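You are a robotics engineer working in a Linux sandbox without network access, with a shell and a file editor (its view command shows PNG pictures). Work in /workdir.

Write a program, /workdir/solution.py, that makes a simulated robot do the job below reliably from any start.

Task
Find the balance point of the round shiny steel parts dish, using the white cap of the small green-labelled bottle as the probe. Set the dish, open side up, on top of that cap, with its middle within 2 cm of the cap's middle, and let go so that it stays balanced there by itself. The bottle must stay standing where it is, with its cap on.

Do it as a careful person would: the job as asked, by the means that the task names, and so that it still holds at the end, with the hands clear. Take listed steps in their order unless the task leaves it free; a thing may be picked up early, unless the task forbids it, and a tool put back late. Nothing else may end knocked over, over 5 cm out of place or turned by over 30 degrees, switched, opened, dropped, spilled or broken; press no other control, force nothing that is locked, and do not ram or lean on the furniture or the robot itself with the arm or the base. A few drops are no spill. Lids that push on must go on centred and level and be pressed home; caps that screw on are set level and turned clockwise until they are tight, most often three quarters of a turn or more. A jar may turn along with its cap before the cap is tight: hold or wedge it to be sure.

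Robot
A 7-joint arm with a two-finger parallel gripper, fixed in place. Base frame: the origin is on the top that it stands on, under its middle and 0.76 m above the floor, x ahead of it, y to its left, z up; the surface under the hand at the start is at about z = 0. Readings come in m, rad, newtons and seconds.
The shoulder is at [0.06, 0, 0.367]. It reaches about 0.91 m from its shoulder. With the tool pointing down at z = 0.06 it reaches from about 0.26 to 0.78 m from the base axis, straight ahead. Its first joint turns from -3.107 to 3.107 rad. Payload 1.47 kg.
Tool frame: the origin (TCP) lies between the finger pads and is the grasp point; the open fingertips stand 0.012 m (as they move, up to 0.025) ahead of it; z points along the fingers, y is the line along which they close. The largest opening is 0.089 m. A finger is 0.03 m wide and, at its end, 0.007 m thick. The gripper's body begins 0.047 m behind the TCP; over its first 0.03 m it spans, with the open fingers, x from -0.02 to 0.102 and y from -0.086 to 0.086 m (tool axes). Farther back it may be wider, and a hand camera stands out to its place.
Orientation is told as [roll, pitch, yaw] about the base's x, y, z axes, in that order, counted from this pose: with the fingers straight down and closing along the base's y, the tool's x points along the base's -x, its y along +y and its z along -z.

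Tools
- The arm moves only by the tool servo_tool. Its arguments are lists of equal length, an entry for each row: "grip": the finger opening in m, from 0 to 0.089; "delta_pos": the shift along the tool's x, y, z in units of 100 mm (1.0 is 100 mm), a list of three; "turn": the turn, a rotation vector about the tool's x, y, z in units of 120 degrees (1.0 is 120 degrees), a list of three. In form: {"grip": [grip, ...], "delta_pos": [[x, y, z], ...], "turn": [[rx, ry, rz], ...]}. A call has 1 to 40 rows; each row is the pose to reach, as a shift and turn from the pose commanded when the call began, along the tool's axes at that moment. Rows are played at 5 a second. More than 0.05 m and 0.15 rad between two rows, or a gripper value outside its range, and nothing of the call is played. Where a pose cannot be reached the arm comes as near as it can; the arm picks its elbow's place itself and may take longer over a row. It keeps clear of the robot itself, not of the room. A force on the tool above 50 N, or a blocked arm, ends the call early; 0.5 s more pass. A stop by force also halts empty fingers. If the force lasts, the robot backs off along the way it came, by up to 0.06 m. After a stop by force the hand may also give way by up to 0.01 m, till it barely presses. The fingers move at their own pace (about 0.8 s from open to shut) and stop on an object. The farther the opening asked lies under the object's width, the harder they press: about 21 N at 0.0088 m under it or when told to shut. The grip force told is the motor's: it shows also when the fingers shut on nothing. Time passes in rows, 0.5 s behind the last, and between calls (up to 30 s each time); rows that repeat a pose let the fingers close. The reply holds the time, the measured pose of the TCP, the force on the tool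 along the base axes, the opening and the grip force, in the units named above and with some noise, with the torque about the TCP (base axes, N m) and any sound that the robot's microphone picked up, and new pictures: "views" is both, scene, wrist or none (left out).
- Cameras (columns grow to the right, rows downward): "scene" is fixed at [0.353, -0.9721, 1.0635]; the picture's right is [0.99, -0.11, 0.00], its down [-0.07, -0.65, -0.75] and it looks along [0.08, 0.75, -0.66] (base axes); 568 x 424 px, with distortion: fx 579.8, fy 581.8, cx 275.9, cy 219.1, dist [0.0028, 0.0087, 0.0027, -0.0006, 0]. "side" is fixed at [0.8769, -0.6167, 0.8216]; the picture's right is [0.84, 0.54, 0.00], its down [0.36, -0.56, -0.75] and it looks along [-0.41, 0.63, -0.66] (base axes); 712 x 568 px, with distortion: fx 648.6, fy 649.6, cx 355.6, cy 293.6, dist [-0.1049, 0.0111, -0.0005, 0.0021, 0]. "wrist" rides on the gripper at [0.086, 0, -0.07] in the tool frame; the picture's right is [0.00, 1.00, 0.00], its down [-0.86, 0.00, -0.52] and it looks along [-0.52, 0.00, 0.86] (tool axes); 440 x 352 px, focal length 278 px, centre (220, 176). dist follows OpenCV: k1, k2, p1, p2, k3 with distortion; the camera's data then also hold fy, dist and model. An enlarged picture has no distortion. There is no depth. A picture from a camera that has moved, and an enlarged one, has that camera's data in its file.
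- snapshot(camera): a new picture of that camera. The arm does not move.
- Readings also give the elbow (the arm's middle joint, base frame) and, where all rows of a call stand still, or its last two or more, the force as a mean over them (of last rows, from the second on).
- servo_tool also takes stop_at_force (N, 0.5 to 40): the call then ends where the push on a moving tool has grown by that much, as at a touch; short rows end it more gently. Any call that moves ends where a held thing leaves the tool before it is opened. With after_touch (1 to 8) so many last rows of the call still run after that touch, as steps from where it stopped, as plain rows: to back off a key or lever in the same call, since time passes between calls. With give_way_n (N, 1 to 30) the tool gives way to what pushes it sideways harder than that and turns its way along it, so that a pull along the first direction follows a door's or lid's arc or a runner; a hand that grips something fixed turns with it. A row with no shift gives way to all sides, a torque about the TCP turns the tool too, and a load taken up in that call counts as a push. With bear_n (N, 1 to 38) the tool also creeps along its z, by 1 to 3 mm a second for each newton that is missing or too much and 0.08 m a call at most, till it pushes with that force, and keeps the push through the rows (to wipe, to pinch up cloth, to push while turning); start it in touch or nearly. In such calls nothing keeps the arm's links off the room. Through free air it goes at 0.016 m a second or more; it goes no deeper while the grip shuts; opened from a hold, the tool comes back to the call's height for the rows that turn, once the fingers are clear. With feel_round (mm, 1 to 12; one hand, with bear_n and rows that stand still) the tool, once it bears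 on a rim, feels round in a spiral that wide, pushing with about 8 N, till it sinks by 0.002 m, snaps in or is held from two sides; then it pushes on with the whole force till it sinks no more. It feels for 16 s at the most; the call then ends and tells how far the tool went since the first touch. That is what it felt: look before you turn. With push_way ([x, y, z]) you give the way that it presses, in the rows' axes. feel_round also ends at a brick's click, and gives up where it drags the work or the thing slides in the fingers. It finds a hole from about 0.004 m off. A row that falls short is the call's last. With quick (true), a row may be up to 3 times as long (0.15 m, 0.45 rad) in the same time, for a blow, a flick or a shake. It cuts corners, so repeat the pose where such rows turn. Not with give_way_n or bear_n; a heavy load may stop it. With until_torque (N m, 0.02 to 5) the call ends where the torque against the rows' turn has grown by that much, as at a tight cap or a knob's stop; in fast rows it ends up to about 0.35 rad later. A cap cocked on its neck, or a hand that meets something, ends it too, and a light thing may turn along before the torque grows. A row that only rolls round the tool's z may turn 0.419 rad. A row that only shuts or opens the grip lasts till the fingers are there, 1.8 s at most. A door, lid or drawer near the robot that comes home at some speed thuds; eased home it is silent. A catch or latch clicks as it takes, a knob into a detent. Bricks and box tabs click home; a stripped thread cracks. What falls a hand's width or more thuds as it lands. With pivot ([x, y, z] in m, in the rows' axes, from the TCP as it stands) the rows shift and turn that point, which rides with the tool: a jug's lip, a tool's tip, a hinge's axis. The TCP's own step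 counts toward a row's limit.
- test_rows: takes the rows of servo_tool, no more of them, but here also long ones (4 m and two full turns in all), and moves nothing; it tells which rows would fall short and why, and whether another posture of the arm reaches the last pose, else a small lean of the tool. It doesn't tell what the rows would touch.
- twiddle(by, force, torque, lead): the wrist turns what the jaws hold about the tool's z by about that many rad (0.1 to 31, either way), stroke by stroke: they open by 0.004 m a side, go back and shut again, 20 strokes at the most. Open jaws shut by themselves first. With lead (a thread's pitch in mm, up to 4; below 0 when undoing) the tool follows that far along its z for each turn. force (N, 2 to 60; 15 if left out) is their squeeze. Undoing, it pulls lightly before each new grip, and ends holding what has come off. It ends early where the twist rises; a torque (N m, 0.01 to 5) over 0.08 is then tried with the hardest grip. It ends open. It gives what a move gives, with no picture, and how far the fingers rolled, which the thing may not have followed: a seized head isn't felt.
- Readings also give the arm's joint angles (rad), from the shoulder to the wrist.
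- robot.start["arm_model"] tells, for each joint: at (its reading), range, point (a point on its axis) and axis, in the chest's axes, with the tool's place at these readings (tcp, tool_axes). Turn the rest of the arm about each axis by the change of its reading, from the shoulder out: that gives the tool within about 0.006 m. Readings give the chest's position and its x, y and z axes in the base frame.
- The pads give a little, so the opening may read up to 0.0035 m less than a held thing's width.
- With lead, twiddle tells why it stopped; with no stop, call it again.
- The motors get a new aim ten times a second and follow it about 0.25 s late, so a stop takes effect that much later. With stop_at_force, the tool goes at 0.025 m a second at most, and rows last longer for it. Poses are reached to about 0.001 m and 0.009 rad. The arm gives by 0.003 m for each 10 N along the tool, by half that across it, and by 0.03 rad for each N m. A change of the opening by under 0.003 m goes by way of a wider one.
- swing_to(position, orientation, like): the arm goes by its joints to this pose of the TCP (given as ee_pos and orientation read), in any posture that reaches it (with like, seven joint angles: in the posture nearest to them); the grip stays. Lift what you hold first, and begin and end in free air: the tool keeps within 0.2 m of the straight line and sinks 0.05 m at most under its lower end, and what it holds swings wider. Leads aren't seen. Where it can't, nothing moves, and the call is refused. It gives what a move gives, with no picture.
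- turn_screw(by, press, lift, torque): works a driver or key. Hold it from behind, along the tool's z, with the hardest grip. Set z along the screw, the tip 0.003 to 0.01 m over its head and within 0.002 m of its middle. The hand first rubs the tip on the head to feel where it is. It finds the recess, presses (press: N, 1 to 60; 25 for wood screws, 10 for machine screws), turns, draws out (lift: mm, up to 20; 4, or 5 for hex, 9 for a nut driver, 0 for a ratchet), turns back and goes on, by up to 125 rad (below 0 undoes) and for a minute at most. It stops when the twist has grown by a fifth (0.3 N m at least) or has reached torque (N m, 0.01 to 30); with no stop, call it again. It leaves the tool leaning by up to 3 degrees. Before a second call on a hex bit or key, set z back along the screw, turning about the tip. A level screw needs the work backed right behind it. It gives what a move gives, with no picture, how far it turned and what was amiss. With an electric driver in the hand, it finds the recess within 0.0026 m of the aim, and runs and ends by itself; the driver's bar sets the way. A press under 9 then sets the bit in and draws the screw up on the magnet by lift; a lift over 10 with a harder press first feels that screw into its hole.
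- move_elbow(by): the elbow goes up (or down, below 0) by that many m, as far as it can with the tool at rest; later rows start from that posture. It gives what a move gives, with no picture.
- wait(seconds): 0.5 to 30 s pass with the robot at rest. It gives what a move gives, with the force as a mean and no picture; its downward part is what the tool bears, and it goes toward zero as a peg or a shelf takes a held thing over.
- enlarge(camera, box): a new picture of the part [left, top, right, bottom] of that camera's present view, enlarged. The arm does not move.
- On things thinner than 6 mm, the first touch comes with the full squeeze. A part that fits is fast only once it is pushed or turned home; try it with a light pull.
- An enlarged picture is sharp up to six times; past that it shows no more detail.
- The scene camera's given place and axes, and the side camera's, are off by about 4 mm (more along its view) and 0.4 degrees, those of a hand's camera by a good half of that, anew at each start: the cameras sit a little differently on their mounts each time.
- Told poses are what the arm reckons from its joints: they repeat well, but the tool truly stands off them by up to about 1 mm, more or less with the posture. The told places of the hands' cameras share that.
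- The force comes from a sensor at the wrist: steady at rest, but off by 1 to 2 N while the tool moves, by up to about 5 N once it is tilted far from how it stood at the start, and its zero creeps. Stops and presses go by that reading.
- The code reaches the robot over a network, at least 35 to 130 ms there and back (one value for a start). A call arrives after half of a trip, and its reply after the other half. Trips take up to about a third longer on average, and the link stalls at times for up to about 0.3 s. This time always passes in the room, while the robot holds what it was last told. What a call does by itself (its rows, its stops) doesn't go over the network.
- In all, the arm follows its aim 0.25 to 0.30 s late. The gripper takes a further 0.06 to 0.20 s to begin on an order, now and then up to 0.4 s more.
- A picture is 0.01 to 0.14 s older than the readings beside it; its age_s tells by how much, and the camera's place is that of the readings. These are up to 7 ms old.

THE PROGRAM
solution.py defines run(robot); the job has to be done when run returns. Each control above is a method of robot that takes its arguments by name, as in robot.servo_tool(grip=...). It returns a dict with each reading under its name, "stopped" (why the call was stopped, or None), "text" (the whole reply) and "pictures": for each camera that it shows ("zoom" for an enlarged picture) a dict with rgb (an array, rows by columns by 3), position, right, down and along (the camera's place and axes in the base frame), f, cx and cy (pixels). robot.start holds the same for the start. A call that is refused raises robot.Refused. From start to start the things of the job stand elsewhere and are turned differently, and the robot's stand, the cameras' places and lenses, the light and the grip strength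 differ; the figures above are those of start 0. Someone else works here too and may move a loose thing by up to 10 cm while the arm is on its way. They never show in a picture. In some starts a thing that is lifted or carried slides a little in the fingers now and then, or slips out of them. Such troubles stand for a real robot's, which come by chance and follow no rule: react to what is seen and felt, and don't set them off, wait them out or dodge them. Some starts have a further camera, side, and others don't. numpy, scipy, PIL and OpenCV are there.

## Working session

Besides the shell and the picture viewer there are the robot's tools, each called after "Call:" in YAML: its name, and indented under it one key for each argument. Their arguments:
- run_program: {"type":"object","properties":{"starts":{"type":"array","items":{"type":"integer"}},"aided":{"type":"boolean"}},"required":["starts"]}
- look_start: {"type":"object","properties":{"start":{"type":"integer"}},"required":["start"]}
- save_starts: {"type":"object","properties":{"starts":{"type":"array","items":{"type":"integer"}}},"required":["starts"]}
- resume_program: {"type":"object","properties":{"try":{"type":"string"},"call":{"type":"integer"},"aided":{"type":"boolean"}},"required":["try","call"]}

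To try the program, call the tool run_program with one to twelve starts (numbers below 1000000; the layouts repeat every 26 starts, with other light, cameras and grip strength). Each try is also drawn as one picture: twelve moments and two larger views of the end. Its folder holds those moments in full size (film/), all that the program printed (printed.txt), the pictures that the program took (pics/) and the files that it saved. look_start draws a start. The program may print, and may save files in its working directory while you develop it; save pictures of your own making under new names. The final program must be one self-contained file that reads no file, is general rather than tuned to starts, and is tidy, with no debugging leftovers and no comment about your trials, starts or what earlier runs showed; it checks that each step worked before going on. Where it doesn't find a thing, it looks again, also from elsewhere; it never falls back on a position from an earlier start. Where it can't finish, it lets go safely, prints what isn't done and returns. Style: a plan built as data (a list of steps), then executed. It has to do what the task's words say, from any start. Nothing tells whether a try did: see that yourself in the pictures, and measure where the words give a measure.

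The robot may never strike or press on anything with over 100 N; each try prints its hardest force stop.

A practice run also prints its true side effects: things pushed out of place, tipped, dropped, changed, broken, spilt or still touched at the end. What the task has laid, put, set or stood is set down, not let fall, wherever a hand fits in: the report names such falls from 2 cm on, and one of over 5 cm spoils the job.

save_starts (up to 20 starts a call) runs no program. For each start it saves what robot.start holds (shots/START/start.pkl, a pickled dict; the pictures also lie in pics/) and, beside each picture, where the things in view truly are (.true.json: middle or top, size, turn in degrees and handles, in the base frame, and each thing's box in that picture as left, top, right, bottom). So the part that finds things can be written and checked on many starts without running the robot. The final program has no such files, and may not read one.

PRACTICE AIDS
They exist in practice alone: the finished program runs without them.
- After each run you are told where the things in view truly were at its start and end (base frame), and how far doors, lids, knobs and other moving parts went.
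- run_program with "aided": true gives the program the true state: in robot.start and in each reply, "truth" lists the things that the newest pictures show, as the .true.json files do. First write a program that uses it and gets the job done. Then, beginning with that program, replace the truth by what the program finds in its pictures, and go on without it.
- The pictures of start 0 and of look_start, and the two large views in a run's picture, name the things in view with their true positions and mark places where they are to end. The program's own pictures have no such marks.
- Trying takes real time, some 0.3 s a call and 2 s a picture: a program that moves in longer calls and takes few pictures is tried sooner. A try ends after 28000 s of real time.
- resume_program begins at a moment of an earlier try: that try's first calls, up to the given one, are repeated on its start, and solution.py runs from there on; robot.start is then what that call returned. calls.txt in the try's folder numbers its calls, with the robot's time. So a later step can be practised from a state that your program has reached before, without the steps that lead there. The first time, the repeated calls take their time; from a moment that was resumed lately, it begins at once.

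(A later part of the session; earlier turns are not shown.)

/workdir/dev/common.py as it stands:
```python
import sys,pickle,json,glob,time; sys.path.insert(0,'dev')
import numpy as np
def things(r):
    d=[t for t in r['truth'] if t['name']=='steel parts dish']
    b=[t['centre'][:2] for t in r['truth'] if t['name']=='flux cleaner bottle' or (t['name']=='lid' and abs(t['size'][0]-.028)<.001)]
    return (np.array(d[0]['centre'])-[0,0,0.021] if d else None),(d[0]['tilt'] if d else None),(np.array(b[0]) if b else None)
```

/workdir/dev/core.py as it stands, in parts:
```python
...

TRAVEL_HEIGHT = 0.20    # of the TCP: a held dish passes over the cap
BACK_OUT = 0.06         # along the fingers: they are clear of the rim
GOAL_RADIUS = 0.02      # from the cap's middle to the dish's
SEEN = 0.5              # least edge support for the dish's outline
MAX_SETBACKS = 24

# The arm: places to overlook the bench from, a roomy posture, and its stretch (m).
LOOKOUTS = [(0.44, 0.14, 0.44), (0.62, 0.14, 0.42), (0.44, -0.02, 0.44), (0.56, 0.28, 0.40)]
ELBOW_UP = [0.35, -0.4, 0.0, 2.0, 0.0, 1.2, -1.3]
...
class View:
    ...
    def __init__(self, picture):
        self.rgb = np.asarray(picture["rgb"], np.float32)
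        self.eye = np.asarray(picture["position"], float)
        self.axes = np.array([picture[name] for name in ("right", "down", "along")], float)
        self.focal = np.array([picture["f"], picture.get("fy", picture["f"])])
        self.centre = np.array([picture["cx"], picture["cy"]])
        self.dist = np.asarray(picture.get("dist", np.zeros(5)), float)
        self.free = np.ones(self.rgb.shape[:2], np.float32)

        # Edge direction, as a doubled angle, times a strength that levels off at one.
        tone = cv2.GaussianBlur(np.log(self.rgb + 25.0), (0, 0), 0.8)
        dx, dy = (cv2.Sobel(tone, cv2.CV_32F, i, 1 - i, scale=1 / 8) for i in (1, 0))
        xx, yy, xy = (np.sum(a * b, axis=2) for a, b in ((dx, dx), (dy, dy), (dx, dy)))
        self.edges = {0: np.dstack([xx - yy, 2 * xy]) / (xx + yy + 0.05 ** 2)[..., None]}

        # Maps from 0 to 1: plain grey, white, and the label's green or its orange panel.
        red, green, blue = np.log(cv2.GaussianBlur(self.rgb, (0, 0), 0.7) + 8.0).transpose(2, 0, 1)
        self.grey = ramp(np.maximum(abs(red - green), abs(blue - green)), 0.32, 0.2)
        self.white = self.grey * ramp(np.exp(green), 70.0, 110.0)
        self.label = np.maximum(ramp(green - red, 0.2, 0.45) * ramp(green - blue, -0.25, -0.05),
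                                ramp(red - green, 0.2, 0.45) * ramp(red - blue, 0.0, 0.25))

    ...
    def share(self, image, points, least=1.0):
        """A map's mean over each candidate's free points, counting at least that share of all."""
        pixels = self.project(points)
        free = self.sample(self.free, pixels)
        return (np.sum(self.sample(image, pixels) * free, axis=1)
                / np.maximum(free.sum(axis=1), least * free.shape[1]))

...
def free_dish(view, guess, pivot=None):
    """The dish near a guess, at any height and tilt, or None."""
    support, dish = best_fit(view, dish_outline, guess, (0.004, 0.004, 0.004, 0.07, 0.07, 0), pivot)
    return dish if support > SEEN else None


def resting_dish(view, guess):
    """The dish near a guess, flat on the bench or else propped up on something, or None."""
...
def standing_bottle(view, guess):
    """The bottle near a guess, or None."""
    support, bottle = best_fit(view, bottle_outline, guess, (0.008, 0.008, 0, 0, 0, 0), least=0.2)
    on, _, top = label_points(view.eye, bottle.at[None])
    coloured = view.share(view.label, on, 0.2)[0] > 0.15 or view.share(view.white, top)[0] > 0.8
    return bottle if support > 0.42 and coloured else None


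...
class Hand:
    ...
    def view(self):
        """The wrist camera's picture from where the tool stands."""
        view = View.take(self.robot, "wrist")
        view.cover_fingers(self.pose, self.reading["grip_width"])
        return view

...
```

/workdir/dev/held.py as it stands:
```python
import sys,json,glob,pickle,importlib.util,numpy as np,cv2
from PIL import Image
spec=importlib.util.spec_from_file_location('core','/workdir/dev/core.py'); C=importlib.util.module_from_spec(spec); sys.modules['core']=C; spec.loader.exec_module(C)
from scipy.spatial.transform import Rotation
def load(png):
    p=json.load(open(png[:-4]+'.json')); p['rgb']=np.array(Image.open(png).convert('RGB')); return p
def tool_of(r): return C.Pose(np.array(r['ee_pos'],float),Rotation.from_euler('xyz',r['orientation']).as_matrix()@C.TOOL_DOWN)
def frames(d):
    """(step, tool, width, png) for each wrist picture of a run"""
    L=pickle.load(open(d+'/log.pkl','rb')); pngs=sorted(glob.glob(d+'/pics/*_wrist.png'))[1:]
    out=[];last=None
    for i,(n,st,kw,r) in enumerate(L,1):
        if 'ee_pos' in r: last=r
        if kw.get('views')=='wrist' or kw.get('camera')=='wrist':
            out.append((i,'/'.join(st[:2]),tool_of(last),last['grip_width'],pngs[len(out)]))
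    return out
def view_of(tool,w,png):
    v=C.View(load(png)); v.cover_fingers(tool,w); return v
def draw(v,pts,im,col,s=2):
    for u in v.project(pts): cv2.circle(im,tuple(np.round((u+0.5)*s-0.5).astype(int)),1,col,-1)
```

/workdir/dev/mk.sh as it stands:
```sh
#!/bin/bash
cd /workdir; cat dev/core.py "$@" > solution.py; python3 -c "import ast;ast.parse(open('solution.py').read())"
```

```bash
cd /workdir && cat dev/t_margin.py && echo ------- && cat dev/t_false.py && echo ------ && cat dev/t_all.py && ls
```

```text
import sys; sys.path.insert(0,'/workdir/dev')
from held import *
from multiprocessing import Pool
import os
cv2.setNumThreads(1)
B={0:(.392,-.058),1:(.383,.064),2:(.343,-.031),3:(.419,-.061),4:(.428,.109),5:(.44,.012),6:(.481,-.1),7:(.383,.117),8:(.406,.018),9:(.377,-.058),10:(.356,.02),11:(.376,.011),14:(.382,.109),15:(.471,-.033),16:(.433,.004),17:(.377,.065),18:(.307,-.067),19:(.642,.07),20:(.604,.078),21:(.418,.07),22:(.381,.129),23:(.408,.071),24:(.389,.071),25:(.545,.053)}
def peak(maps,t=None):
    total=sum(0.95*C.ndimage.maximum_filter(m,5)+0.05*m for m in maps)
    if t is None: t=C.GRID[np.unravel_index(np.argmax(total),total.shape)][:2]
    d=np.linalg.norm(C.GRID[...,:2]-t,axis=-1)
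    return '%.2f/%.2f'%(total[d<0.025].max(),total[d>0.05].max())
def job(d):
    s=int(d.split('start')[1])
    if s%26 not in B: return ''
    b=C.Pose.upright([*B[s%26],0]); F=frames(d); o='%4d'%s
    views=[view_of(*F[0][2:])]
    for c in ('scene','side'):
        p=sorted(glob.glob(d+f'/pics/*_{c}.png'))
        if len(p)>1: views.append(C.View(load(p[1])))
    o+=' n%d D %s B %s'%(len(views),peak([C.dish_evidence(v) for v in views]),peak([C.bottle_evidence(v) for v in views],b.at[:2]))
    held=C.PINCHED_DISH; hs=[];bs=[];cs=[]
    for i,st,tool,w,png in F:
        k=st.split('/')[0]
        if k not in('measure_cap','centre','set_down','lift','carry','try_balance'): continue
        v=view_of(tool,w,png)
        if k=='lift': held=C.PINCHED_DISH
        if k!='measure_cap' or w<0.011:
            sup,dish=C.best_fit(v,C.dish_outline,tool@held,(0.004,0.004,0.004,0.07,0.07,0),tool.at); held=tool.inverse()@dish; hs.append(sup); v.cover_dish(dish)
        if k in('measure_cap','centre','set_down'):
            sup,q=C.best_fit(v,C.bottle_outline,b,(0.008,0.008,0,0,0,0),least=0.2)
            on,_,top=C.label_points(v.eye,q.at[None]); bs.append(sup); cs.append(v.share(v.label,on,0.2)[0])
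    return o+' held min %.2f bottle first %.2f min %.2f colour first %.2f min %.2f'%(min(hs),bs[0],min(bs),cs[0],min(cs))
if __name__=='__main__':
    with Pool(2) as p:
        for o in p.map(job,sum([sorted(glob.glob('/workdir/runs/%s_*'%a)) for a in sys.argv[1:]],[])): print(o)
-------
import sys; sys.path.insert(0,'/workdir/dev')
from held import *
from common import things
from collections import defaultdict
from multiprocessing import Pool
cv2.setNumThreads(1)
def job(f):
    rng=np.random.default_rng(1); out=[]
    for r in pickle.load(open(f,'rb')):
        tag=r.get('tag')
        if tag not in('high','hover','look','over','touch','final') or 'wrist' not in r['pictures']: continue
        v=C.View(r['pictures']['wrist']); T=tool_of(r); v.cover_fingers(T,r['grip_width']); d,tl,b=things(r)
        if d is None: continue
        offs=[rng.uniform(0.03,0.1)*np.array([np.cos(a),np.sin(a),0]) for a in rng.uniform(0,1)+np.arange(5)*2*np.pi/5]
        if tag in('high','hover'):
            for o in offs:
                p=C.resting_dish(v,C.Pose.upright(d+o))
                out.append(('D '+tag,'none' if p is None else 'found' if np.linalg.norm((p.at-d)[:2])<0.012 else 'FALSE %s %s tilt %.2f'%(f[-16:-8],np.round(p.at-d,3),p.tilt)))
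        elif tag=='final':
            for o in offs:
                p=C.free_dish(v,C.Pose.upright(d+o+[0,0,0.12]))
                out.append(('D '+tag,'none' if p is None else 'found' if np.linalg.norm((p.at-d))<0.012 else 'FALSE %s %s tilt %.2f'%(f[-16:-8],np.round(p.at-d,3),p.tilt)))
        else:
            p=C.free_dish(v,C.Pose.upright(d),T.at); v.cover_dish(p)
            for o in offs:
                q=C.standing_bottle(v,C.Pose.upright([*b,0]).shifted(o))
                out.append(('B '+tag,'none' if q is None else 'found' if np.linalg.norm(q.at[:2]-b)<0.007 else 'FALSE %s %s'%(f[-16:-8],np.round(q.at[:2]-b,3))))
    return out
if __name__=='__main__':
    from collections import Counter
    out=Counter()
    with Pool(2) as p:
        for o in p.map(job,sorted(glob.glob('/workdir/runs/006*/log.pkl'))): out.update(o)
    for k in sorted(out): print(k,out[k])
------
import sys; sys.path.insert(0,'/workdir/dev')
from held import *
from common import things
from collections import defaultdict
from multiprocessing import Pool
cv2.setNumThreads(1)
np.set_printoptions(precision=2,suppress=True,linewidth=160)
def job(f):
    rng=np.random.default_rng(1); out=[]
    for r in pickle.load(open(f,'rb')):
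        tag=r.get('tag')
        if tag in(None,'start','near') or 'wrist' not in r['pictures']: continue
        v=C.View(r['pictures']['wrist']); T=tool_of(r); v.cover_fingers(T,r['grip_width']); d,tl,b=things(r)
        if d is None: continue
        if tag in('survey','high','hover'):
            s,p=C.best_fit(v,C.dish_outline,C.Pose.upright(d+rng.normal(size=3)*[.006,.006,0]),(.008,.008,0,0,0,0))
            s2,_=C.best_fit(v,C.dish_outline,C.Pose.upright(d+[0.07,0.03,0]),(.008,.008,0,0,0,0))
        else:
            if r['grip_width']<0.002 or (tag=='astride' and abs(np.linalg.norm((d-T.at)[:2])-.072)>.01): continue
            R=Rotation.from_rotvec(rng.normal(size=3)*[.05,.05,0]).as_matrix(); piv=T.at if tag not in('away','final') else d
            g=C.Pose(R@(d-piv)+piv+rng.normal(size=3)*.003,R)
            s,p=C.best_fit(v,C.dish_outline,g,(.004,.004,.004,.07,.07,0),piv)
            s2,_=C.best_fit(v,C.dish_outline,g.shifted([0.05,0.03,-0.08]),(.004,.004,.004,.07,.07,0),piv)
        out.append(('D '+tag,[*((p.place([0,0,.021])-d-[0,0,.021])*1000),np.degrees(p.tilt)-tl,s,s2]))
        if tag in('look','over','touch'):
            v.cover_dish(p)
            s,q=C.best_fit(v,C.bottle_outline,C.Pose.upright([*(b+rng.normal(size=2)*.005),0]),(.008,.008,0,0,0,0),least=.2)
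            s2,_=C.best_fit(v,C.bottle_outline,C.Pose.upright([*(b+[0.0,0.09]),0]),(.008,.008,0,0,0,0),least=.2)
            out.append(('B '+tag,[*((q.at[:2]-b)*1000),*((q.at-p.at)[:2]*1000-(b-d[:2])*1000),s,s2]))
    return out
if __name__=='__main__':
    out=defaultdict(list)
    with Pool(2) as p:
        for o in p.map(job,sorted(glob.glob('/workdir/runs/006*/log.pkl'))):
            for k,v in o: out[k].append(v)
    for k,v in out.items():
        v=np.array(v); print(k.ljust(10),'%2d'%len(v),'mean',v.mean(0)[:5],'maxabs',abs(v).max(0)[:4],'min s %.2f'%v[:,4].min(),'false max %.2f'%v[:,5].max())
dev
pics
runs
shots
solution.py
start0
summ.py
```

```bash
cd /workdir && cp dev/core.py dev/core_before_margins.py && (time python3 dev/t_margin.py 014 > /tmp/m_old.txt) 2>&1 | grep real; sed -i 's/ramp(green - blue, -0.25, -0.05)/ramp(green - blue, -0.33, -0.15)/' dev/core.py && python3 dev/t_margin.py 014 > /tmp/m_new.txt; cat /tmp/m_old.txt; echo; cat /tmp/m_new.txt; ls dev
```

```text
real	0m19.555s
 104 n3 D 3.88/0.17 B 1.82/0.12 held min 0.56 bottle first 0.72 min 0.64 colour first 0.27 min 0.27
 105 n3 D 4.27/0.20 B 1.78/0.10 held min 0.59 bottle first 0.73 min 0.67 colour first 0.20 min 0.20
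 106 n3 D 3.93/0.44 B 1.99/0.19 held min 0.59 bottle first 0.76 min 0.68 colour first 0.31 min 0.31
 107 n3 D 3.82/0.34 B 2.08/0.47 held min 0.63 bottle first 0.71 min 0.66 colour first 0.21 min 0.21
 108 n3 D 3.84/0.19 B 1.52/0.24 held min 0.61 bottle first 0.75 min 0.69 colour first 0.40 min 0.30
 109 n3 D 4.20/0.11 B 2.10/0.15 held min 0.58 bottle first 0.71 min 0.59 colour first 0.35 min 0.35
 110 n3 D 3.89/0.19 B 2.22/0.22 held min 0.58 bottle first 0.72 min 0.63 colour first 0.29 min 0.29
 111 n3 D 4.03/0.25 B 2.01/0.13 held min 0.59 bottle first 0.75 min 0.67 colour first 0.42 min 0.42
 112 n3 D 3.92/0.18 B 1.90/0.21 held min 0.56 bottle first 0.73 min 0.62 colour first 0.33 min 0.33
 113 n3 D 3.63/0.17 B 1.87/0.26 held min 0.59 bottle first 0.71 min 0.60 colour first 0.42 min 0.42
 114 n3 D 4.06/0.39 B 1.86/0.17 held min 0.61 bottle first 0.69 min 0.69 colour first 0.40 min 0.40
 115 n3 D 3.50/0.35 B 2.25/0.24 held min 0.58 bottle first 0.72 min 0.61 colour first 0.33 min 0.33

 104 n3 D 3.88/0.17 B 2.06/0.14 held min 0.56 bottle first 0.72 min 0.64 colour first 0.54 min 0.54
 105 n3 D 4.27/0.20 B 2.12/0.10 held min 0.59 bottle first 0.73 min 0.67 colour first 0.38 min 0.38
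 106 n3 D 3.93/0.44 B 2.06/0.22 held min 0.59 bottle first 0.76 min 0.68 colour first 0.49 min 0.49
 107 n3 D 3.82/0.34 B 2.34/0.49 held min 0.63 bottle first 0.71 min 0.66 colour first 0.47 min 0.47
 108 n3 D 3.84/0.19 B 1.67/0.24 held min 0.61 bottle first 0.75 min 0.69 colour first 0.41 min 0.35
 109 n3 D 4.20/0.11 B 2.40/0.31 held min 0.58 bottle first 0.71 min 0.59 colour first 0.77 min 0.77
 110 n3 D 3.89/0.19 B 2.33/0.22 held min 0.58 bottle first 0.72 min 0.63 colour first 0.55 min 0.52
 111 n3 D 4.03/0.25 B 2.42/0.23 held min 0.59 bottle first 0.75 min 0.67 colour first 0.57 min 0.57
 112 n3 D 3.92/0.18 B 2.12/0.17 held min 0.56 bottle first 0.73 min 0.62 colour first 0.43 min 0.43
 113 n3 D 3.63/0.17 B 2.01/0.26 held min 0.59 bottle first 0.71 min 0.60 colour first 0.79 min 0.75
 114 n3 D 4.06/0.39 B 2.00/0.17 held min 0.61 bottle first 0.69 min 0.69 colour first 0.77 min 0.59
 115 n3 D 3.50/0.35 B 2.54/0.35 held min 0.58 bottle first 0.72 min 0.61 colour first 0.73 min 0.73
base.py
common.py
core.py
core_before_margins.py
exp1.py
exp2.py
exp3.py
exp4.py
held.py
heldset.pkl
lg.py
logwrap.py
mk.sh
ov.py
sheet.py
show.py
t_all.py
t_cal.py
t_false.py
t_fit.py
t_held.py
t_margin.py
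t_search.py
t_var.py
v1.py
v1_core.py
vision.py
```

```bash
cd /workdir && python3 dev/t_margin.py 008 007 2>&1 | tail -20; python3 - <<'E'
import re
p='/workdir/dev/core.py'; s=open(p).read()
s=s.replace("""    coloured = view.share(view.label, on, 0.2)[0] > 0.15 or view.share(view.white, top)[0] > 0.8
    return bottle if support > 0.42 and coloured else None""","""    coloured = view.share(view.label, on, 0.2)[0] > 0.12 or view.share(view.white, top)[0] > 0.8
    return bottle if support > 0.45 and coloured else None""")
s=s.replace("""SEEN = 0.5              # least edge support for the dish's outline
""","""SEEN, GLIMPSED = 0.5, 0.44    # least edge support for an outline: in full view, partly covered
""")
s=s.replace("""    return dish if support > SEEN else None


def resting_dish""","""    return dish if support > GLIMPSED else None


def resting_dish""")
s=s.replace("support > 0.45 and coloured","support > GLIMPSED and coloured")
s=s.replace("""TRAVEL_HEIGHT = 0.20    # of the TCP: a held dish passes over the cap
BACK_OUT = 0.06         # along the fingers: they are clear of the rim
GOAL_RADIUS = 0.02      # from the cap's middle to the dish's
SEEN, GLIMPSED = 0.5, 0.44    # least edge support for an outline: in full view, partly covered
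MAX_SETBACKS = 24
""","""TRAVEL_HEIGHT = 0.20    # of the TCP: a held dish passes over the cap
BACK_OUT = 0.06         # along the fingers: they are clear of the rim
GOAL_RADIUS = 0.02      # from the cap's middle to the dish's
MAX_SETBACKS = 24

# The least edge support for an outline: in full view, and partly covered.
SEEN, GLIMPSED = 0.5, 0.44
""")
open(p,'w').write(s)
E
grep -n "SEEN\|GLIMPSED" dev/core.py; python3 dev/t_false.py; python3 dev/t_all.py
```

```text
    b=C.Pose.upright([*B[s%26],0]); F=frames(d); o='%4d'%s
                                      ~~~~~~^^^
  File "/workdir/dev/held.py", line 10, in frames
    L=pickle.load(open(d+'/log.pkl','rb')); pngs=sorted(glob.glob(d+'/pics/*_wrist.png'))[1:]
                  ~~~~^^^^^^^^^^^^^^^^^^^
FileNotFoundError: [Errno 2] No such file or directory: '/workdir/runs/007_start14/log.pkl'
"""

The above exception was the direct cause of the following exception:

Traceback (most recent call last):
  File "/workdir/dev/t_margin.py", line 35, in <module>
    for o in p.map(job,sum([sorted(glob.glob('/workdir/runs/%s_*'%a)) for a in sys.argv[1:]],[])): print(o)
             ~~~~~^^^^^^^^^^^^^^^^^^^^^^^^^^^^^^^^^^^^^^^^^^^^^^^^^^^^^^^^^^^^^^^^^^^^^^^^^^^^^^^
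FileNotFoundError: [Errno 2] No such file or directory: '/workdir/runs/007_start14/log.pkl'
42:SEEN, GLIMPSED = 0.5, 0.44
329:    return dish if support > GLIMPSED else None
339:    if loose_support > max(support + 0.08, SEEN) and 0.05 < loose.tilt < 0.5 and loose.at[2] < 0.03:
341:    return dish if support > SEEN else None
362:    return bottle if support > GLIMPSED and coloured else None
('B look', 'found') 28
('B look', 'none') 17
('B over', 'found') 28
('B over', 'none') 17
('B touch', 'found') 34
('B touch', 'none') 11
('D final', 'FALSE 6_start1 [-0.03  -0.102  0.117] tilt 0.52') 1
('D final', 'FALSE 6_start5 [-0.036 -0.07   0.12 ] tilt 0.58') 1
('D final', 'FALSE 6_start6 [ 0.01  -0.08   0.142] tilt 0.46') 1
('D final', 'FALSE 6_start6 [0.042 0.018 0.137] tilt 0.52') 1
('D final', 'FALSE 6_start7 [-0.05  -0.038  0.158] tilt 0.49') 1
('D final', 'FALSE _start12 [-0.052 -0.087  0.127] tilt 0.51') 1
('D final', 'FALSE _start18 [-0.04  -0.057  0.099] tilt 0.46') 1
('D final', 'FALSE _start18 [-0.057  0.059  0.155] tilt 0.46') 1
('D final', 'FALSE _start18 [0.036 0.03  0.141] tilt 0.46') 1
('D final', 'FALSE _start19 [ 0.029 -0.044  0.128] tilt 0.59') 1
('D final', 'FALSE _start19 [ 0.029 -0.059  0.135] tilt 0.42') 1
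('D final', 'FALSE _start19 [ 0.035 -0.068  0.131] tilt 0.43') 1
('D final', 'FALSE _start20 [ 0.018 -0.061  0.124] tilt 0.59') 1
('D final', 'FALSE _start20 [ 0.073 -0.101  0.112] tilt 0.34') 1
('D final', 'FALSE _start22 [ 0.136 -0.051  0.13 ] tilt 0.48') 1
('D final', 'none') 30
('D high', 'found') 53
('D high', 'none') 7
('D hover', 'FALSE 6_start3 [ 0.028 -0.006  0.   ] tilt 0.00') 1
('D hover', 'FALSE 6_start3 [ 0.03  -0.007  0.   ] tilt 0.00') 4
('D hover', 'found') 48
('D hover', 'none') 7
D survey   12 mean [0.88 0.38 0.   0.   0.71] maxabs [4.47 5.92 0.   0.  ] min s 0.68 false max 0.73
D high     12 mean [ 0.64 -0.54  0.    0.    0.75] maxabs [3.26 4.12 0.   0.  ] min s 0.71 false max 0.81
D hover    12 mean [ 3.11 -0.53  0.    0.    0.76] maxabs [29.76  6.95  0.    0.  ] min s 0.66 false max 0.82
D astride  10 mean [ 0.14 -0.24  0.35  0.44  0.75] maxabs [2.97 3.82 2.11 0.74] min s 0.72 false max 0.49
D pinch    10 mean [-0.08 -0.3   0.61  0.54  0.76] maxabs [2.56 4.15 2.04 1.14] min s 0.72 false max 0.52
D lift     10 mean [-0.12 -0.19  0.45  0.04  0.74] maxabs [2.71 3.71 1.7  0.57] min s 0.67 false max 0.51
D rise      9 mean [ 0.02 -0.19  0.38 -0.03  0.7 ] maxabs [2.41 3.24 2.57 0.85] min s 0.63 false max 0.43
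D look      9 mean [-0.32 -0.    0.14  0.17  0.72] maxabs [2.58 3.96 2.04 0.87] min s 0.66 false max 0.59
B look      9 mean [-0.08 -0.16  0.36 -0.34  0.71] maxabs [2.73 3.31 1.86 1.83] min s 0.66 false max 0.73
D over      9 mean [-0.63  0.24  0.08  0.17  0.72] maxabs [2.87 3.39 1.77 1.09] min s 0.64 false max 0.35
B over      9 mean [-0.18 -0.13  0.61 -0.59  0.67] maxabs [3.32 3.65 2.22 2.49] min s 0.57 false max 0.77
D touch     9 mean [-0.49  0.43  0.11  0.36  0.72] maxabs [3.19 4.05 2.01 0.89] min s 0.64 false max 0.44
B touch     9 mean [-0.03 -0.14  0.46 -0.79  0.67] maxabs [3.38 3.84 1.65 2.06] min s 0.56 false max 0.77
D loosen    9 mean [-0.4   0.16  0.42  0.43  0.73] maxabs [3.37 4.29 2.16 0.81] min s 0.65 false max 0.41
D open      9 mean [-0.85  0.28  0.91  0.39  0.72] maxabs [3.26 4.36 2.59 0.56] min s 0.65 false max 0.50
D away      9 mean [ 0.79  0.09 -0.16  0.68  0.72] maxabs [6.22 3.64 4.63 1.87] min s 0.66 false max 0.48
D final     9 mean [-0.41 -0.05  0.63  0.75  0.75] maxabs [3.19 3.39 3.37 1.72] min s 0.71 false max 0.65
```

```bash
cd /workdir && python3 dev/t_margin.py 008; dev/mk.sh && cmp dev/core.py solution.py && grep -n "pickle\|open(\|truth\|debug\|start [0-9]" solution.py; awk 'length>100' solution.py | wc -l; python3 -m pyflakes solution.py 2>&1 | head
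```

```text
  40 n3 D 3.80/0.09 B 1.96/0.29 held min 0.61 bottle first 0.71 min 0.67 colour first 0.55 min 0.55
  41 n3 D 4.38/0.15 B 2.16/0.38 held min 0.59 bottle first 0.73 min 0.65 colour first 0.28 min 0.27
  42 n3 D 4.30/0.14 B 2.06/0.16 held min 0.62 bottle first 0.73 min 0.65 colour first 0.55 min 0.47
  43 n3 D 4.28/0.21 B 2.18/0.19 held min 0.57 bottle first 0.70 min 0.67 colour first 0.55 min 0.55
  44 n3 D 3.78/0.29 B 2.03/0.26 held min 0.62 bottle first 0.73 min 0.64 colour first 0.59 min 0.43
  45 n3 D 3.56/0.23 B 1.74/0.20 held min 0.71 bottle first 0.70 min 0.65 colour first 0.50 min 0.41
  46 n3 D 3.50/0.19 B 1.97/0.22 held min 0.73 bottle first 0.75 min 0.60 colour first 0.26 min 0.26
  47 n3 D 3.94/0.15 B 1.87/0.24 held min 0.61 bottle first 0.74 min 0.68 colour first 0.42 min 0.42
  48 n3 D 4.31/0.36 B 1.39/0.16 held min 0.63 bottle first 0.75 min 0.75 colour first 0.32 min 0.32
  49 n3 D 4.72/0.35 B 1.94/0.21 held min 0.59 bottle first 0.69 min 0.69 colour first 0.69 min 0.47
  50 n3 D 3.69/0.18 B 1.77/0.23 held min 0.57 bottle first 0.73 min 0.68 colour first 0.28 min 0.28
  51 n3 D 3.71/0.14 B 1.87/0.13 held min 0.73 bottle first 0.72 min 0.67 colour first 0.52 min 0.52
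0
python3.13: No module named pyflakes
```

Call:
run_program:
  starts: [116,117,118,119,120,121,122,123,124,125,126,127]

```text
start 116: the program ran to its end; ended at 100 s after 74 calls; force stops 0; side effects: none; picture: runs/015_start116/film.png
truly, at the start (base frame, m): steel parts dish middle [0.85, 0.015, 0.021], turned 0.0 degrees; lid middle [0.41, 0.09, 0.114], turned 14.0 degrees; flux cleaner bottle middle [0.41, 0.09, 0.059], turned 14.0 degrees
truly, at the end (base frame, m): steel parts dish middle [0.412, 0.091, 0.142], turned -86.0 degrees; lid middle [0.41, 0.09, 0.114], turned 14.0 degrees; flux cleaner bottle middle [0.41, 0.09, 0.059], turned 14.0 degrees; screen heating plate plug middle [0.47, -0.172, 0.012], turned 0.0 degrees; battery charging dock plug middle [0.33, -0.172, 0.012], turned 0.0 degrees
truly, parts that move: dock switch turns from -12 (shut) to 12 (open) degrees: -12 at the start, -12 to -12 on the way, -12 at the end
aim: the dish has been moved
carry: the dish slipped out of the fingers
confirm: the dish is not on the cap
Done: the dish rests on the cap, 1 mm off its middle.

start 117: the program ran to its end; ended at 57 s after 40 calls; force stops 0; side effects: none; picture: runs/015_start117/film.png
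truly, at the start (base frame, m): steel parts dish middle [0.8, 0.015, 0.021], turned 0.0 degrees; lid middle [0.414, 0.043, 0.114], turned 172.0 degrees; flux cleaner bottle middle [0.414, 0.043, 0.059], turned 172.0 degrees; lid middle [0.55, -0.29, 0.21], turned 10.0 degrees; screen heating plate plug middle [0.42, -0.172, 0.012], turned 0.0 degrees; water bottle middle [0.55, -0.29, 0.107], turned 10.0 degrees; battery charging dock plug middle [0.28, -0.172, 0.012], turned 0.0 degrees; screen heating plate cord middle [0.418, -0.266, 0.012]; battery charging dock cord middle [0.281, -0.227, 0.016]; dock switch middle [0.352, -0.281, 0.023], turned to -12.0 degrees (shut -12.0, open 12.0)
truly, at the end (base frame, m): steel parts dish middle [0.414, 0.043, 0.142], turned -100.0 degrees; lid middle [0.414, 0.043, 0.114], turned 172.0 degrees; flux cleaner bottle middle [0.414, 0.043, 0.059], turned 172.0 degrees; screen heating plate plug middle [0.42, -0.172, 0.012], turned 0.0 degrees; battery charging dock plug middle [0.28, -0.172, 0.012], turned 0.0 degrees; lid middle [0.55, -0.29, 0.21], turned 10.0 degrees
truly, parts that move: dock switch turns from -12 (shut) to 12 (open) degrees: -12 at the start, -12 to -12 on the way, -12 at the end; spray pump slides from 0 (shut) to 6 (open) mm: -0 at the start, -0 to -0 on the way, -0 at the end
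Done: the dish rests on the cap, 1 mm off its middle.

start 118: the program ran to its end; ended at 56 s after 40 calls; force stops 0; side effects: none; picture: runs/015_start118/film.png
truly, at the start (base frame, m): steel parts dish middle [0.85, 0.015, 0.021], turned 0.0 degrees; lid middle [0.382, 0.109, 0.114], turned 111.0 degrees; lid middle [0.6, -0.29, 0.21], turned 10.0 degrees; flux cleaner bottle middle [0.382, 0.109, 0.059], turned 111.0 degrees; screen heating plate plug middle [0.47, -0.172, 0.012], turned 0.0 degrees; battery charging dock plug middle [0.33, -0.172, 0.012], turned 0.0 degrees; water bottle middle [0.6, -0.29, 0.107], turned 10.0 degrees; battery charging dock cord middle [0.331, -0.227, 0.016]; screen heating plate cord middle [0.468, -0.266, 0.012]; dock switch middle [0.402, -0.281, 0.023], turned to -12.0 degrees (shut -12.0, open 12.0); battery charging dock middle [0.335, -0.28, 0.01], turned 0.0 degrees
truly, at the end (base frame, m): steel parts dish middle [0.383, 0.11, 0.142], turned -88.0 degrees; lid middle [0.382, 0.109, 0.114], turned 111.0 degrees; flux cleaner bottle middle [0.382, 0.109, 0.059], turned 111.0 degrees
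truly, parts that move: dock switch turns from -12 (shut) to 12 (open) degrees: -12 at the start, -12 to -12 on the way, -12 at the end; spray pump slides from 0 (shut) to 6 (open) mm: -0 at the start, -0 to -0 on the way, -0 at the end
Done: the dish rests on the cap, 2 mm off its middle.

start 119: the program ran to its end; ended at 63 s after 50 calls; force stops 0; side effects: none; picture: runs/015_start119/film.png
truly, at the start (base frame, m): steel parts dish middle [0.85, 0.015, 0.021], turned 0.0 degrees; lid middle [0.471, -0.033, 0.114], turned -51.0 degrees; flux cleaner bottle middle [0.471, -0.033, 0.059], turned -51.0 degrees
truly, at the end (base frame, m): steel parts dish middle [0.471, -0.033, 0.142], turned -75.0 degrees; lid middle [0.471, -0.033, 0.114], turned -50.0 degrees; flux cleaner bottle middle [0.471, -0.033, 0.059], turned -50.0 degrees; screen heating plate plug middle [0.47, -0.172, 0.012], turned 0.0 degrees; battery charging dock plug middle [0.33, -0.172, 0.012], turned 0.0 degrees; lid middle [0.6, -0.29, 0.21], turned 10.0 degrees; battery charging dock cord middle [0.331, -0.227, 0.016]; screen heating plate cord middle [0.468, -0.266, 0.012]; water bottle middle [0.6, -0.29, 0.107], turned 10.0 degrees; dock switch middle [0.402, -0.281, 0.023], turned to -12.0 degrees (shut -12.0, open 12.0); battery charging dock middle [0.335, -0.28, 0.01], turned 0.0 degrees
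truly, parts that move: dock switch turns from -12 (shut) to 12 (open) degrees: -12 at the start, -12 to -12 on the way, -12 at the end; spray pump slides from 0 (shut) to 6 (open) mm: -0 at the start, -0 to -0 on the way, -0 at the end
aim: the dish has been moved
aim: the dish has been moved
Done: the dish rests on the cap, 1 mm off its middle.

start 120: the program ran to its end; ended at 54 s after 40 calls; force stops 0; side effects: none; picture: runs/015_start120/film.png
truly, at the start (base frame, m): steel parts dish middle [0.8, 0.015, 0.021], turned 0.0 degrees; lid middle [0.433, 0.004, 0.114], turned -130.0 degrees; lid middle [0.55, -0.29, 0.21], turned 10.0 degrees; water bottle middle [0.55, -0.29, 0.107], turned 10.0 degrees; dock switch middle [0.352, -0.281, 0.023], turned to -12.0 degrees (shut -12.0, open 12.0); screen heating plate cord middle [0.418, -0.266, 0.012]; screen heating plate plug middle [0.42, -0.172, 0.012], turned 0.0 degrees; screen heating plate middle [0.35, -0.405, 0.038], turned 0.0 degrees; battery charging dock cord middle [0.281, -0.227, 0.016]; battery charging dock middle [0.285, -0.28, 0.01], turned 0.0 degrees; battery charging dock plug middle [0.28, -0.172, 0.012], turned 0.0 degrees; heater dial middle [0.365, -0.484, 0.034], turned to 0.0 degrees (shut 0.0, open 216.0); flux cleaner bottle middle [0.433, 0.004, 0.059], turned -130.0 degrees; laminator lid middle [0.648, -0.514, 0.101], turned to -0.0 degrees (shut 0.0, open 100.0); screw tub middle [0.669, -0.289, 0.016], turned 0.0 degrees
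truly, at the end (base frame, m): steel parts dish middle [0.432, 0.003, 0.142], turned -104.0 degrees; lid middle [0.433, 0.004, 0.114], turned -130.0 degrees; flux cleaner bottle middle [0.433, 0.004, 0.059], turned -130.0 degrees; screen heating plate plug middle [0.42, -0.172, 0.012], turned 0.0 degrees; lid middle [0.55, -0.29, 0.21], turned 10.0 degrees; battery charging dock plug middle [0.28, -0.172, 0.012], turned 0.0 degrees; water bottle middle [0.55, -0.29, 0.107], turned 10.0 degrees; battery charging dock cord middle [0.281, -0.227, 0.016]; screen heating plate cord middle [0.418, -0.266, 0.012]
truly, parts that move: dock switch turns from -12 (shut) to 12 (open) degrees: -12 at the start, -12 to -12 on the way, -12 at the end; heater dial turns from 0 (shut) to 216 (open) degrees: 0 at the start, 0 to 0 on the way, 0 at the end; laminator lid turns from 0 (shut) to 100 (open) degrees: -0 at the start, -0 to -0 on the way, -0 at the end; spray pump slides from 0 (shut) to 6 (open) mm: -0 at the start, -0 to -0 on the way, -0 at the end
Done: the dish rests on the cap, 1 mm off its middle.

start 121: the program ran to its end; ended at 52 s after 40 calls; force stops 0; side effects: none; picture: runs/015_start121/film.png
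truly, at the start (base frame, m): steel parts dish middle [0.8, 0.015, 0.021], turned 0.0 degrees; lid middle [0.377, 0.065, 0.114], turned 115.0 degrees; flux cleaner bottle middle [0.377, 0.065, 0.059], turned 115.0 degrees; lid middle [0.55, -0.29, 0.21], turned 10.0 degrees; screen heating plate plug middle [0.42, -0.172, 0.012], turned 0.0 degrees; battery charging dock plug middle [0.28, -0.172, 0.012], turned 0.0 degrees; water bottle middle [0.55, -0.29, 0.107], turned 10.0 degrees; battery charging dock cord middle [0.281, -0.227, 0.016]; screen heating plate cord middle [0.418, -0.266, 0.012]; dock switch middle [0.352, -0.281, 0.023], turned to -12.0 degrees (shut -12.0, open 12.0)
truly, at the end (base frame, m): steel parts dish middle [0.376, 0.064, 0.142], turned -93.0 degrees; lid middle [0.377, 0.065, 0.114], turned 115.0 degrees; flux cleaner bottle middle [0.377, 0.065, 0.059], turned 115.0 degrees; screen heating plate plug middle [0.42, -0.172, 0.012], turned 0.0 degrees; battery charging dock plug middle [0.28, -0.172, 0.012], turned 0.0 degrees
truly, parts that move: dock switch turns from -12 (shut) to 12 (open) degrees: -12 at the start, -12 to -12 on the way, -12 at the end; spray pump slides from 0 (shut) to 6 (open) mm: -0 at the start, -0 to -0 on the way, -0 at the end
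Done: the dish rests on the cap, 1 mm off its middle.

start 122: the program ran to its end; ended at 64 s after 45 calls; force stops 0; side effects: none; picture: runs/015_start122/film.png
truly, at the start (base frame, m): steel parts dish middle [0.75, 0.015, 0.021], turned 0.0 degrees; lid middle [0.307, -0.067, 0.114], turned 49.0 degrees; lid middle [0.5, -0.29, 0.21], turned 10.0 degrees; flux cleaner bottle middle [0.307, -0.067, 0.059], turned 49.0 degrees; water bottle middle [0.5, -0.29, 0.107], turned 10.0 degrees; screen heating plate plug middle [0.37, -0.172, 0.012], turned 0.0 degrees; screen heating plate cord middle [0.368, -0.266, 0.012]; battery charging dock plug middle [0.23, -0.172, 0.012], turned 0.0 degrees; dock switch middle [0.302, -0.281, 0.023], turned to -12.0 degrees (shut -12.0, open 12.0); vacuum laminator plug middle [0.695, -0.175, 0.012], turned 0.0 degrees; battery charging dock cord middle [0.231, -0.227, 0.016]; screw tub middle [0.619, -0.289, 0.016], turned 0.0 degrees; spray pump middle [0.773, -0.315, 0.164], slid to -0.0 (shut 0.0, open 0.006); battery charging dock middle [0.235, -0.28, 0.01], turned 0.0 degrees; vacuum laminator cord middle [0.683, -0.289, 0.01]; screen heating plate middle [0.3, -0.405, 0.038], turned 0.0 degrees
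truly, at the end (base frame, m): steel parts dish middle [0.306, -0.068, 0.142], turned -113.0 degrees; lid middle [0.307, -0.067, 0.114], turned 49.0 degrees; flux cleaner bottle middle [0.307, -0.067, 0.059], turned 49.0 degrees; screen heating plate plug middle [0.37, -0.172, 0.012], turned 0.0 degrees; battery charging dock plug middle [0.23, -0.172, 0.012], turned 0.0 degrees; lid middle [0.5, -0.29, 0.21], turned 10.0 degrees; battery charging dock cord middle [0.231, -0.227, 0.016]; screen heating plate cord middle [0.368, -0.266, 0.012]; water bottle middle [0.5, -0.29, 0.107], turned 10.0 degrees; dock switch middle [0.302, -0.281, 0.023], turned to -12.0 degrees (shut -12.0, open 12.0); battery charging dock middle [0.235, -0.28, 0.01], turned 0.0 degrees; glue curing box plug middle [0.04, -0.172, 0.012], turned 0.0 degrees
truly, parts that move: dock switch turns from -12 (shut) to 12 (open) degrees: -12 at the start, -12 to -12 on the way, -12 at the end; spray pump slides from 0 (shut) to 6 (open) mm: -0 at the start, -0 to -0 on the way, -0 at the end; heater dial turns from 0 (shut) to 216 (open) degrees: 0 at the start, 0 to 0 on the way, 0 at the end
aim: the dish has been moved
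Done: the dish rests on the cap, 3 mm off its middle.

start 123: the program ran to its end; ended at 47 s after 40 calls; force stops 0; side effects: none; picture: runs/015_start123/film.png
truly, at the start (base frame, m): steel parts dish middle [0.8, 0.015, 0.021], turned 0.0 degrees; lid middle [0.642, 0.07, 0.114], turned -110.0 degrees; lid middle [0.55, -0.29, 0.21], turned 10.0 degrees; screen heating plate plug middle [0.42, -0.172, 0.012], turned 0.0 degrees; flux cleaner bottle middle [0.642, 0.07, 0.059], turned -110.0 degrees; water bottle middle [0.55, -0.29, 0.107], turned 10.0 degrees; battery charging dock plug middle [0.28, -0.172, 0.012], turned 0.0 degrees; screen heating plate cord middle [0.418, -0.266, 0.012]; battery charging dock cord middle [0.281, -0.227, 0.016]; dock switch middle [0.352, -0.281, 0.023], turned to -12.0 degrees (shut -12.0, open 12.0); battery charging dock middle [0.285, -0.28, 0.01], turned 0.0 degrees
truly, at the end (base frame, m): steel parts dish middle [0.641, 0.069, 0.142], turned 31.0 degrees; lid middle [0.642, 0.07, 0.114], turned -110.0 degrees; flux cleaner bottle middle [0.642, 0.07, 0.059], turned -110.0 degrees; screen heating plate plug middle [0.42, -0.172, 0.012], turned 0.0 degrees; lid middle [0.55, -0.29, 0.21], turned 10.0 degrees; vacuum laminator plug middle [0.745, -0.175, 0.012], turned 0.0 degrees; water bottle middle [0.55, -0.29, 0.107], turned 10.0 degrees
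truly, parts that move: dock switch turns from -12 (shut) to 12 (open) degrees: -12 at the start, -12 to -12 on the way, -12 at the end; spray pump slides from 0 (shut) to 6 (open) mm: -0 at the start, -0 to -0 on the way, -0 at the end
Done: the dish rests on the cap, 1 mm off its middle.

start 124: the program ran to its end; ended at 45 s after 39 calls; force stops 0; side effects: none; picture: runs/015_start124/film.png
truly, at the start (base frame, m): steel parts dish middle [0.75, 0.015, 0.021], turned 0.0 degrees; lid middle [0.604, 0.078, 0.114], turned -30.0 degrees; flux cleaner bottle middle [0.604, 0.078, 0.059], turned -30.0 degrees; lid middle [0.5, -0.29, 0.21], turned 10.0 degrees; screen heating plate plug middle [0.37, -0.172, 0.012], turned 0.0 degrees
truly, at the end (base frame, m): steel parts dish middle [0.605, 0.078, 0.142], turned 32.0 degrees; lid middle [0.604, 0.078, 0.114], turned -30.0 degrees; flux cleaner bottle middle [0.604, 0.078, 0.059], turned -30.0 degrees; vacuum laminator plug middle [0.695, -0.175, 0.012], turned 0.0 degrees; screen heating plate plug middle [0.37, -0.172, 0.012], turned 0.0 degrees; lid middle [0.5, -0.29, 0.21], turned 10.0 degrees
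truly, parts that move: spray pump slides from 0 (shut) to 6 (open) mm: -0 at the start, -0 to -0 on the way, -0 at the end
Done: the dish rests on the cap, 1 mm off its middle.

start 125: the program ran to its end; ended at 120 s after 93 calls; force stops 0; side effects: none; picture: runs/015_start125/film.png
truly, at the start (base frame, m): steel parts dish middle [0.75, 0.015, 0.021], turned 0.0 degrees; lid middle [0.418, 0.07, 0.114], turned 94.0 degrees; lid middle [0.5, -0.29, 0.21], turned 10.0 degrees; water bottle middle [0.5, -0.29, 0.107], turned 10.0 degrees; screen heating plate plug middle [0.37, -0.172, 0.012], turned 0.0 degrees; screen heating plate cord middle [0.368, -0.266, 0.012]; dock switch middle [0.302, -0.281, 0.023], turned to -12.0 degrees (shut -12.0, open 12.0); screen heating plate middle [0.3, -0.405, 0.038], turned 0.0 degrees; spray pump middle [0.773, -0.315, 0.164], slid to -0.0 (shut 0.0, open 0.006); screw tub middle [0.619, -0.289, 0.016], turned 0.0 degrees; battery charging dock cord middle [0.231, -0.227, 0.016]; battery charging dock plug middle [0.23, -0.172, 0.012], turned 0.0 degrees; battery charging dock middle [0.235, -0.28, 0.01], turned 0.0 degrees; laminator lid middle [0.598, -0.514, 0.101], turned to -0.0 degrees (shut 0.0, open 100.0); vacuum laminator plug middle [0.695, -0.175, 0.012], turned 0.0 degrees; vacuum laminator cord middle [0.683, -0.289, 0.01]
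truly, at the end (base frame, m): steel parts dish middle [0.419, 0.073, 0.142], turned -55.0 degrees; lid middle [0.418, 0.07, 0.114], turned 94.0 degrees; flux cleaner bottle middle [0.418, 0.07, 0.059], turned 94.0 degrees; screen heating plate plug middle [0.37, -0.172, 0.012], turned 0.0 degrees
truly, parts that move: dock switch turns from -12 (shut) to 12 (open) degrees: -12 at the start, -12 to -12 on the way, -12 at the end; spray pump slides from 0 (shut) to 6 (open) mm: -0 at the start, -0 to -0 on the way, -0 at the end; laminator lid turns from 0 (shut) to 100 (open) degrees: -0 at the start, -0 to -0 on the way, -0 at the end
aim: the dish has been moved
aim: the dish has been moved
carry: the dish slipped out of the fingers
confirm: the dish is not on the cap
lift: the hold on the dish is poor
Done: the dish rests on the cap, 1 mm off its middle.

start 126: the program ran to its end; ended at 64 s after 50 calls; force stops 0; side effects: none; picture: runs/015_start126/film.png
truly, at the start (base frame, m): steel parts dish middle [0.75, 0.015, 0.021], turned 0.0 degrees; lid middle [0.381, 0.129, 0.114], turned 4.0 degrees; flux cleaner bottle middle [0.381, 0.129, 0.059], turned 4.0 degrees; lid middle [0.5, -0.29, 0.21], turned 10.0 degrees; screen heating plate plug middle [0.37, -0.172, 0.012], turned 0.0 degrees; water bottle middle [0.5, -0.29, 0.107], turned 10.0 degrees; battery charging dock plug middle [0.23, -0.172, 0.012], turned 0.0 degrees; vacuum laminator plug middle [0.695, -0.175, 0.012], turned 0.0 degrees; screen heating plate cord middle [0.368, -0.266, 0.012]
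truly, at the end (base frame, m): steel parts dish middle [0.38, 0.127, 0.142], turned -89.0 degrees; lid middle [0.381, 0.129, 0.114], turned 4.0 degrees; flux cleaner bottle middle [0.381, 0.129, 0.059], turned 4.0 degrees
truly, parts that move: spray pump slides from 0 (shut) to 6 (open) mm: -0 at the start, -0 to -0 on the way, -0 at the end
aim: the dish has been moved
aim: the dish has been moved
Done: the dish rests on the cap, 2 mm off its middle.

start 127: the program ran to its end; ended at 97 s after 67 calls; force stops 0; side effects: none; picture: runs/015_start127/film.png
truly, at the start (base frame, m): steel parts dish middle [0.75, 0.015, 0.021], turned 0.0 degrees; lid middle [0.408, 0.071, 0.114], turned 162.0 degrees; lid middle [0.5, -0.29, 0.21], turned 10.0 degrees; water bottle middle [0.5, -0.29, 0.107], turned 10.0 degrees; dock switch middle [0.302, -0.281, 0.023], turned to -12.0 degrees (shut -12.0, open 12.0); screen heating plate middle [0.3, -0.405, 0.038], turned 0.0 degrees; screen heating plate cord middle [0.368, -0.266, 0.012]; screen heating plate plug middle [0.37, -0.172, 0.012], turned 0.0 degrees; battery charging dock cord middle [0.231, -0.227, 0.016]; battery charging dock middle [0.235, -0.28, 0.01], turned 0.0 degrees; battery charging dock plug middle [0.23, -0.172, 0.012], turned 0.0 degrees; heater dial middle [0.315, -0.484, 0.034], turned to 0.0 degrees (shut 0.0, open 216.0); laminator lid middle [0.598, -0.514, 0.101], turned to -0.0 degrees (shut 0.0, open 100.0); glue curing box middle [0.02, -0.375, 0.043], turned 0.0 degrees; screw tub middle [0.619, -0.289, 0.016], turned 0.0 degrees; glue curing box cord middle [0.039, -0.25, 0.013]
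truly, at the end (base frame, m): steel parts dish middle [0.408, 0.071, 0.142], turned -101.0 degrees; lid middle [0.408, 0.071, 0.114], turned 162.0 degrees; flux cleaner bottle middle [0.408, 0.071, 0.059], turned 162.0 degrees; screen heating plate plug middle [0.37, -0.172, 0.012], turned 0.0 degrees
truly, parts that move: dock switch turns from -12 (shut) to 12 (open) degrees: -12 at the start, -12 to -12 on the way, -12 at the end; heater dial turns from 0 (shut) to 216 (open) degrees: 0 at the start, 0 to 0 on the way, 0 at the end; laminator lid turns from 0 (shut) to 100 (open) degrees: -0 at the start, -0 to -0 on the way, -0 at the end; spray pump slides from 0 (shut) to 6 (open) mm: -0 at the start, -0 to -0 on the way, -0 at the end
carry: the dish slipped out of the fingers
confirm: the dish is not on the cap
Done: the dish rests on the cap, 1 mm off its middle.
```

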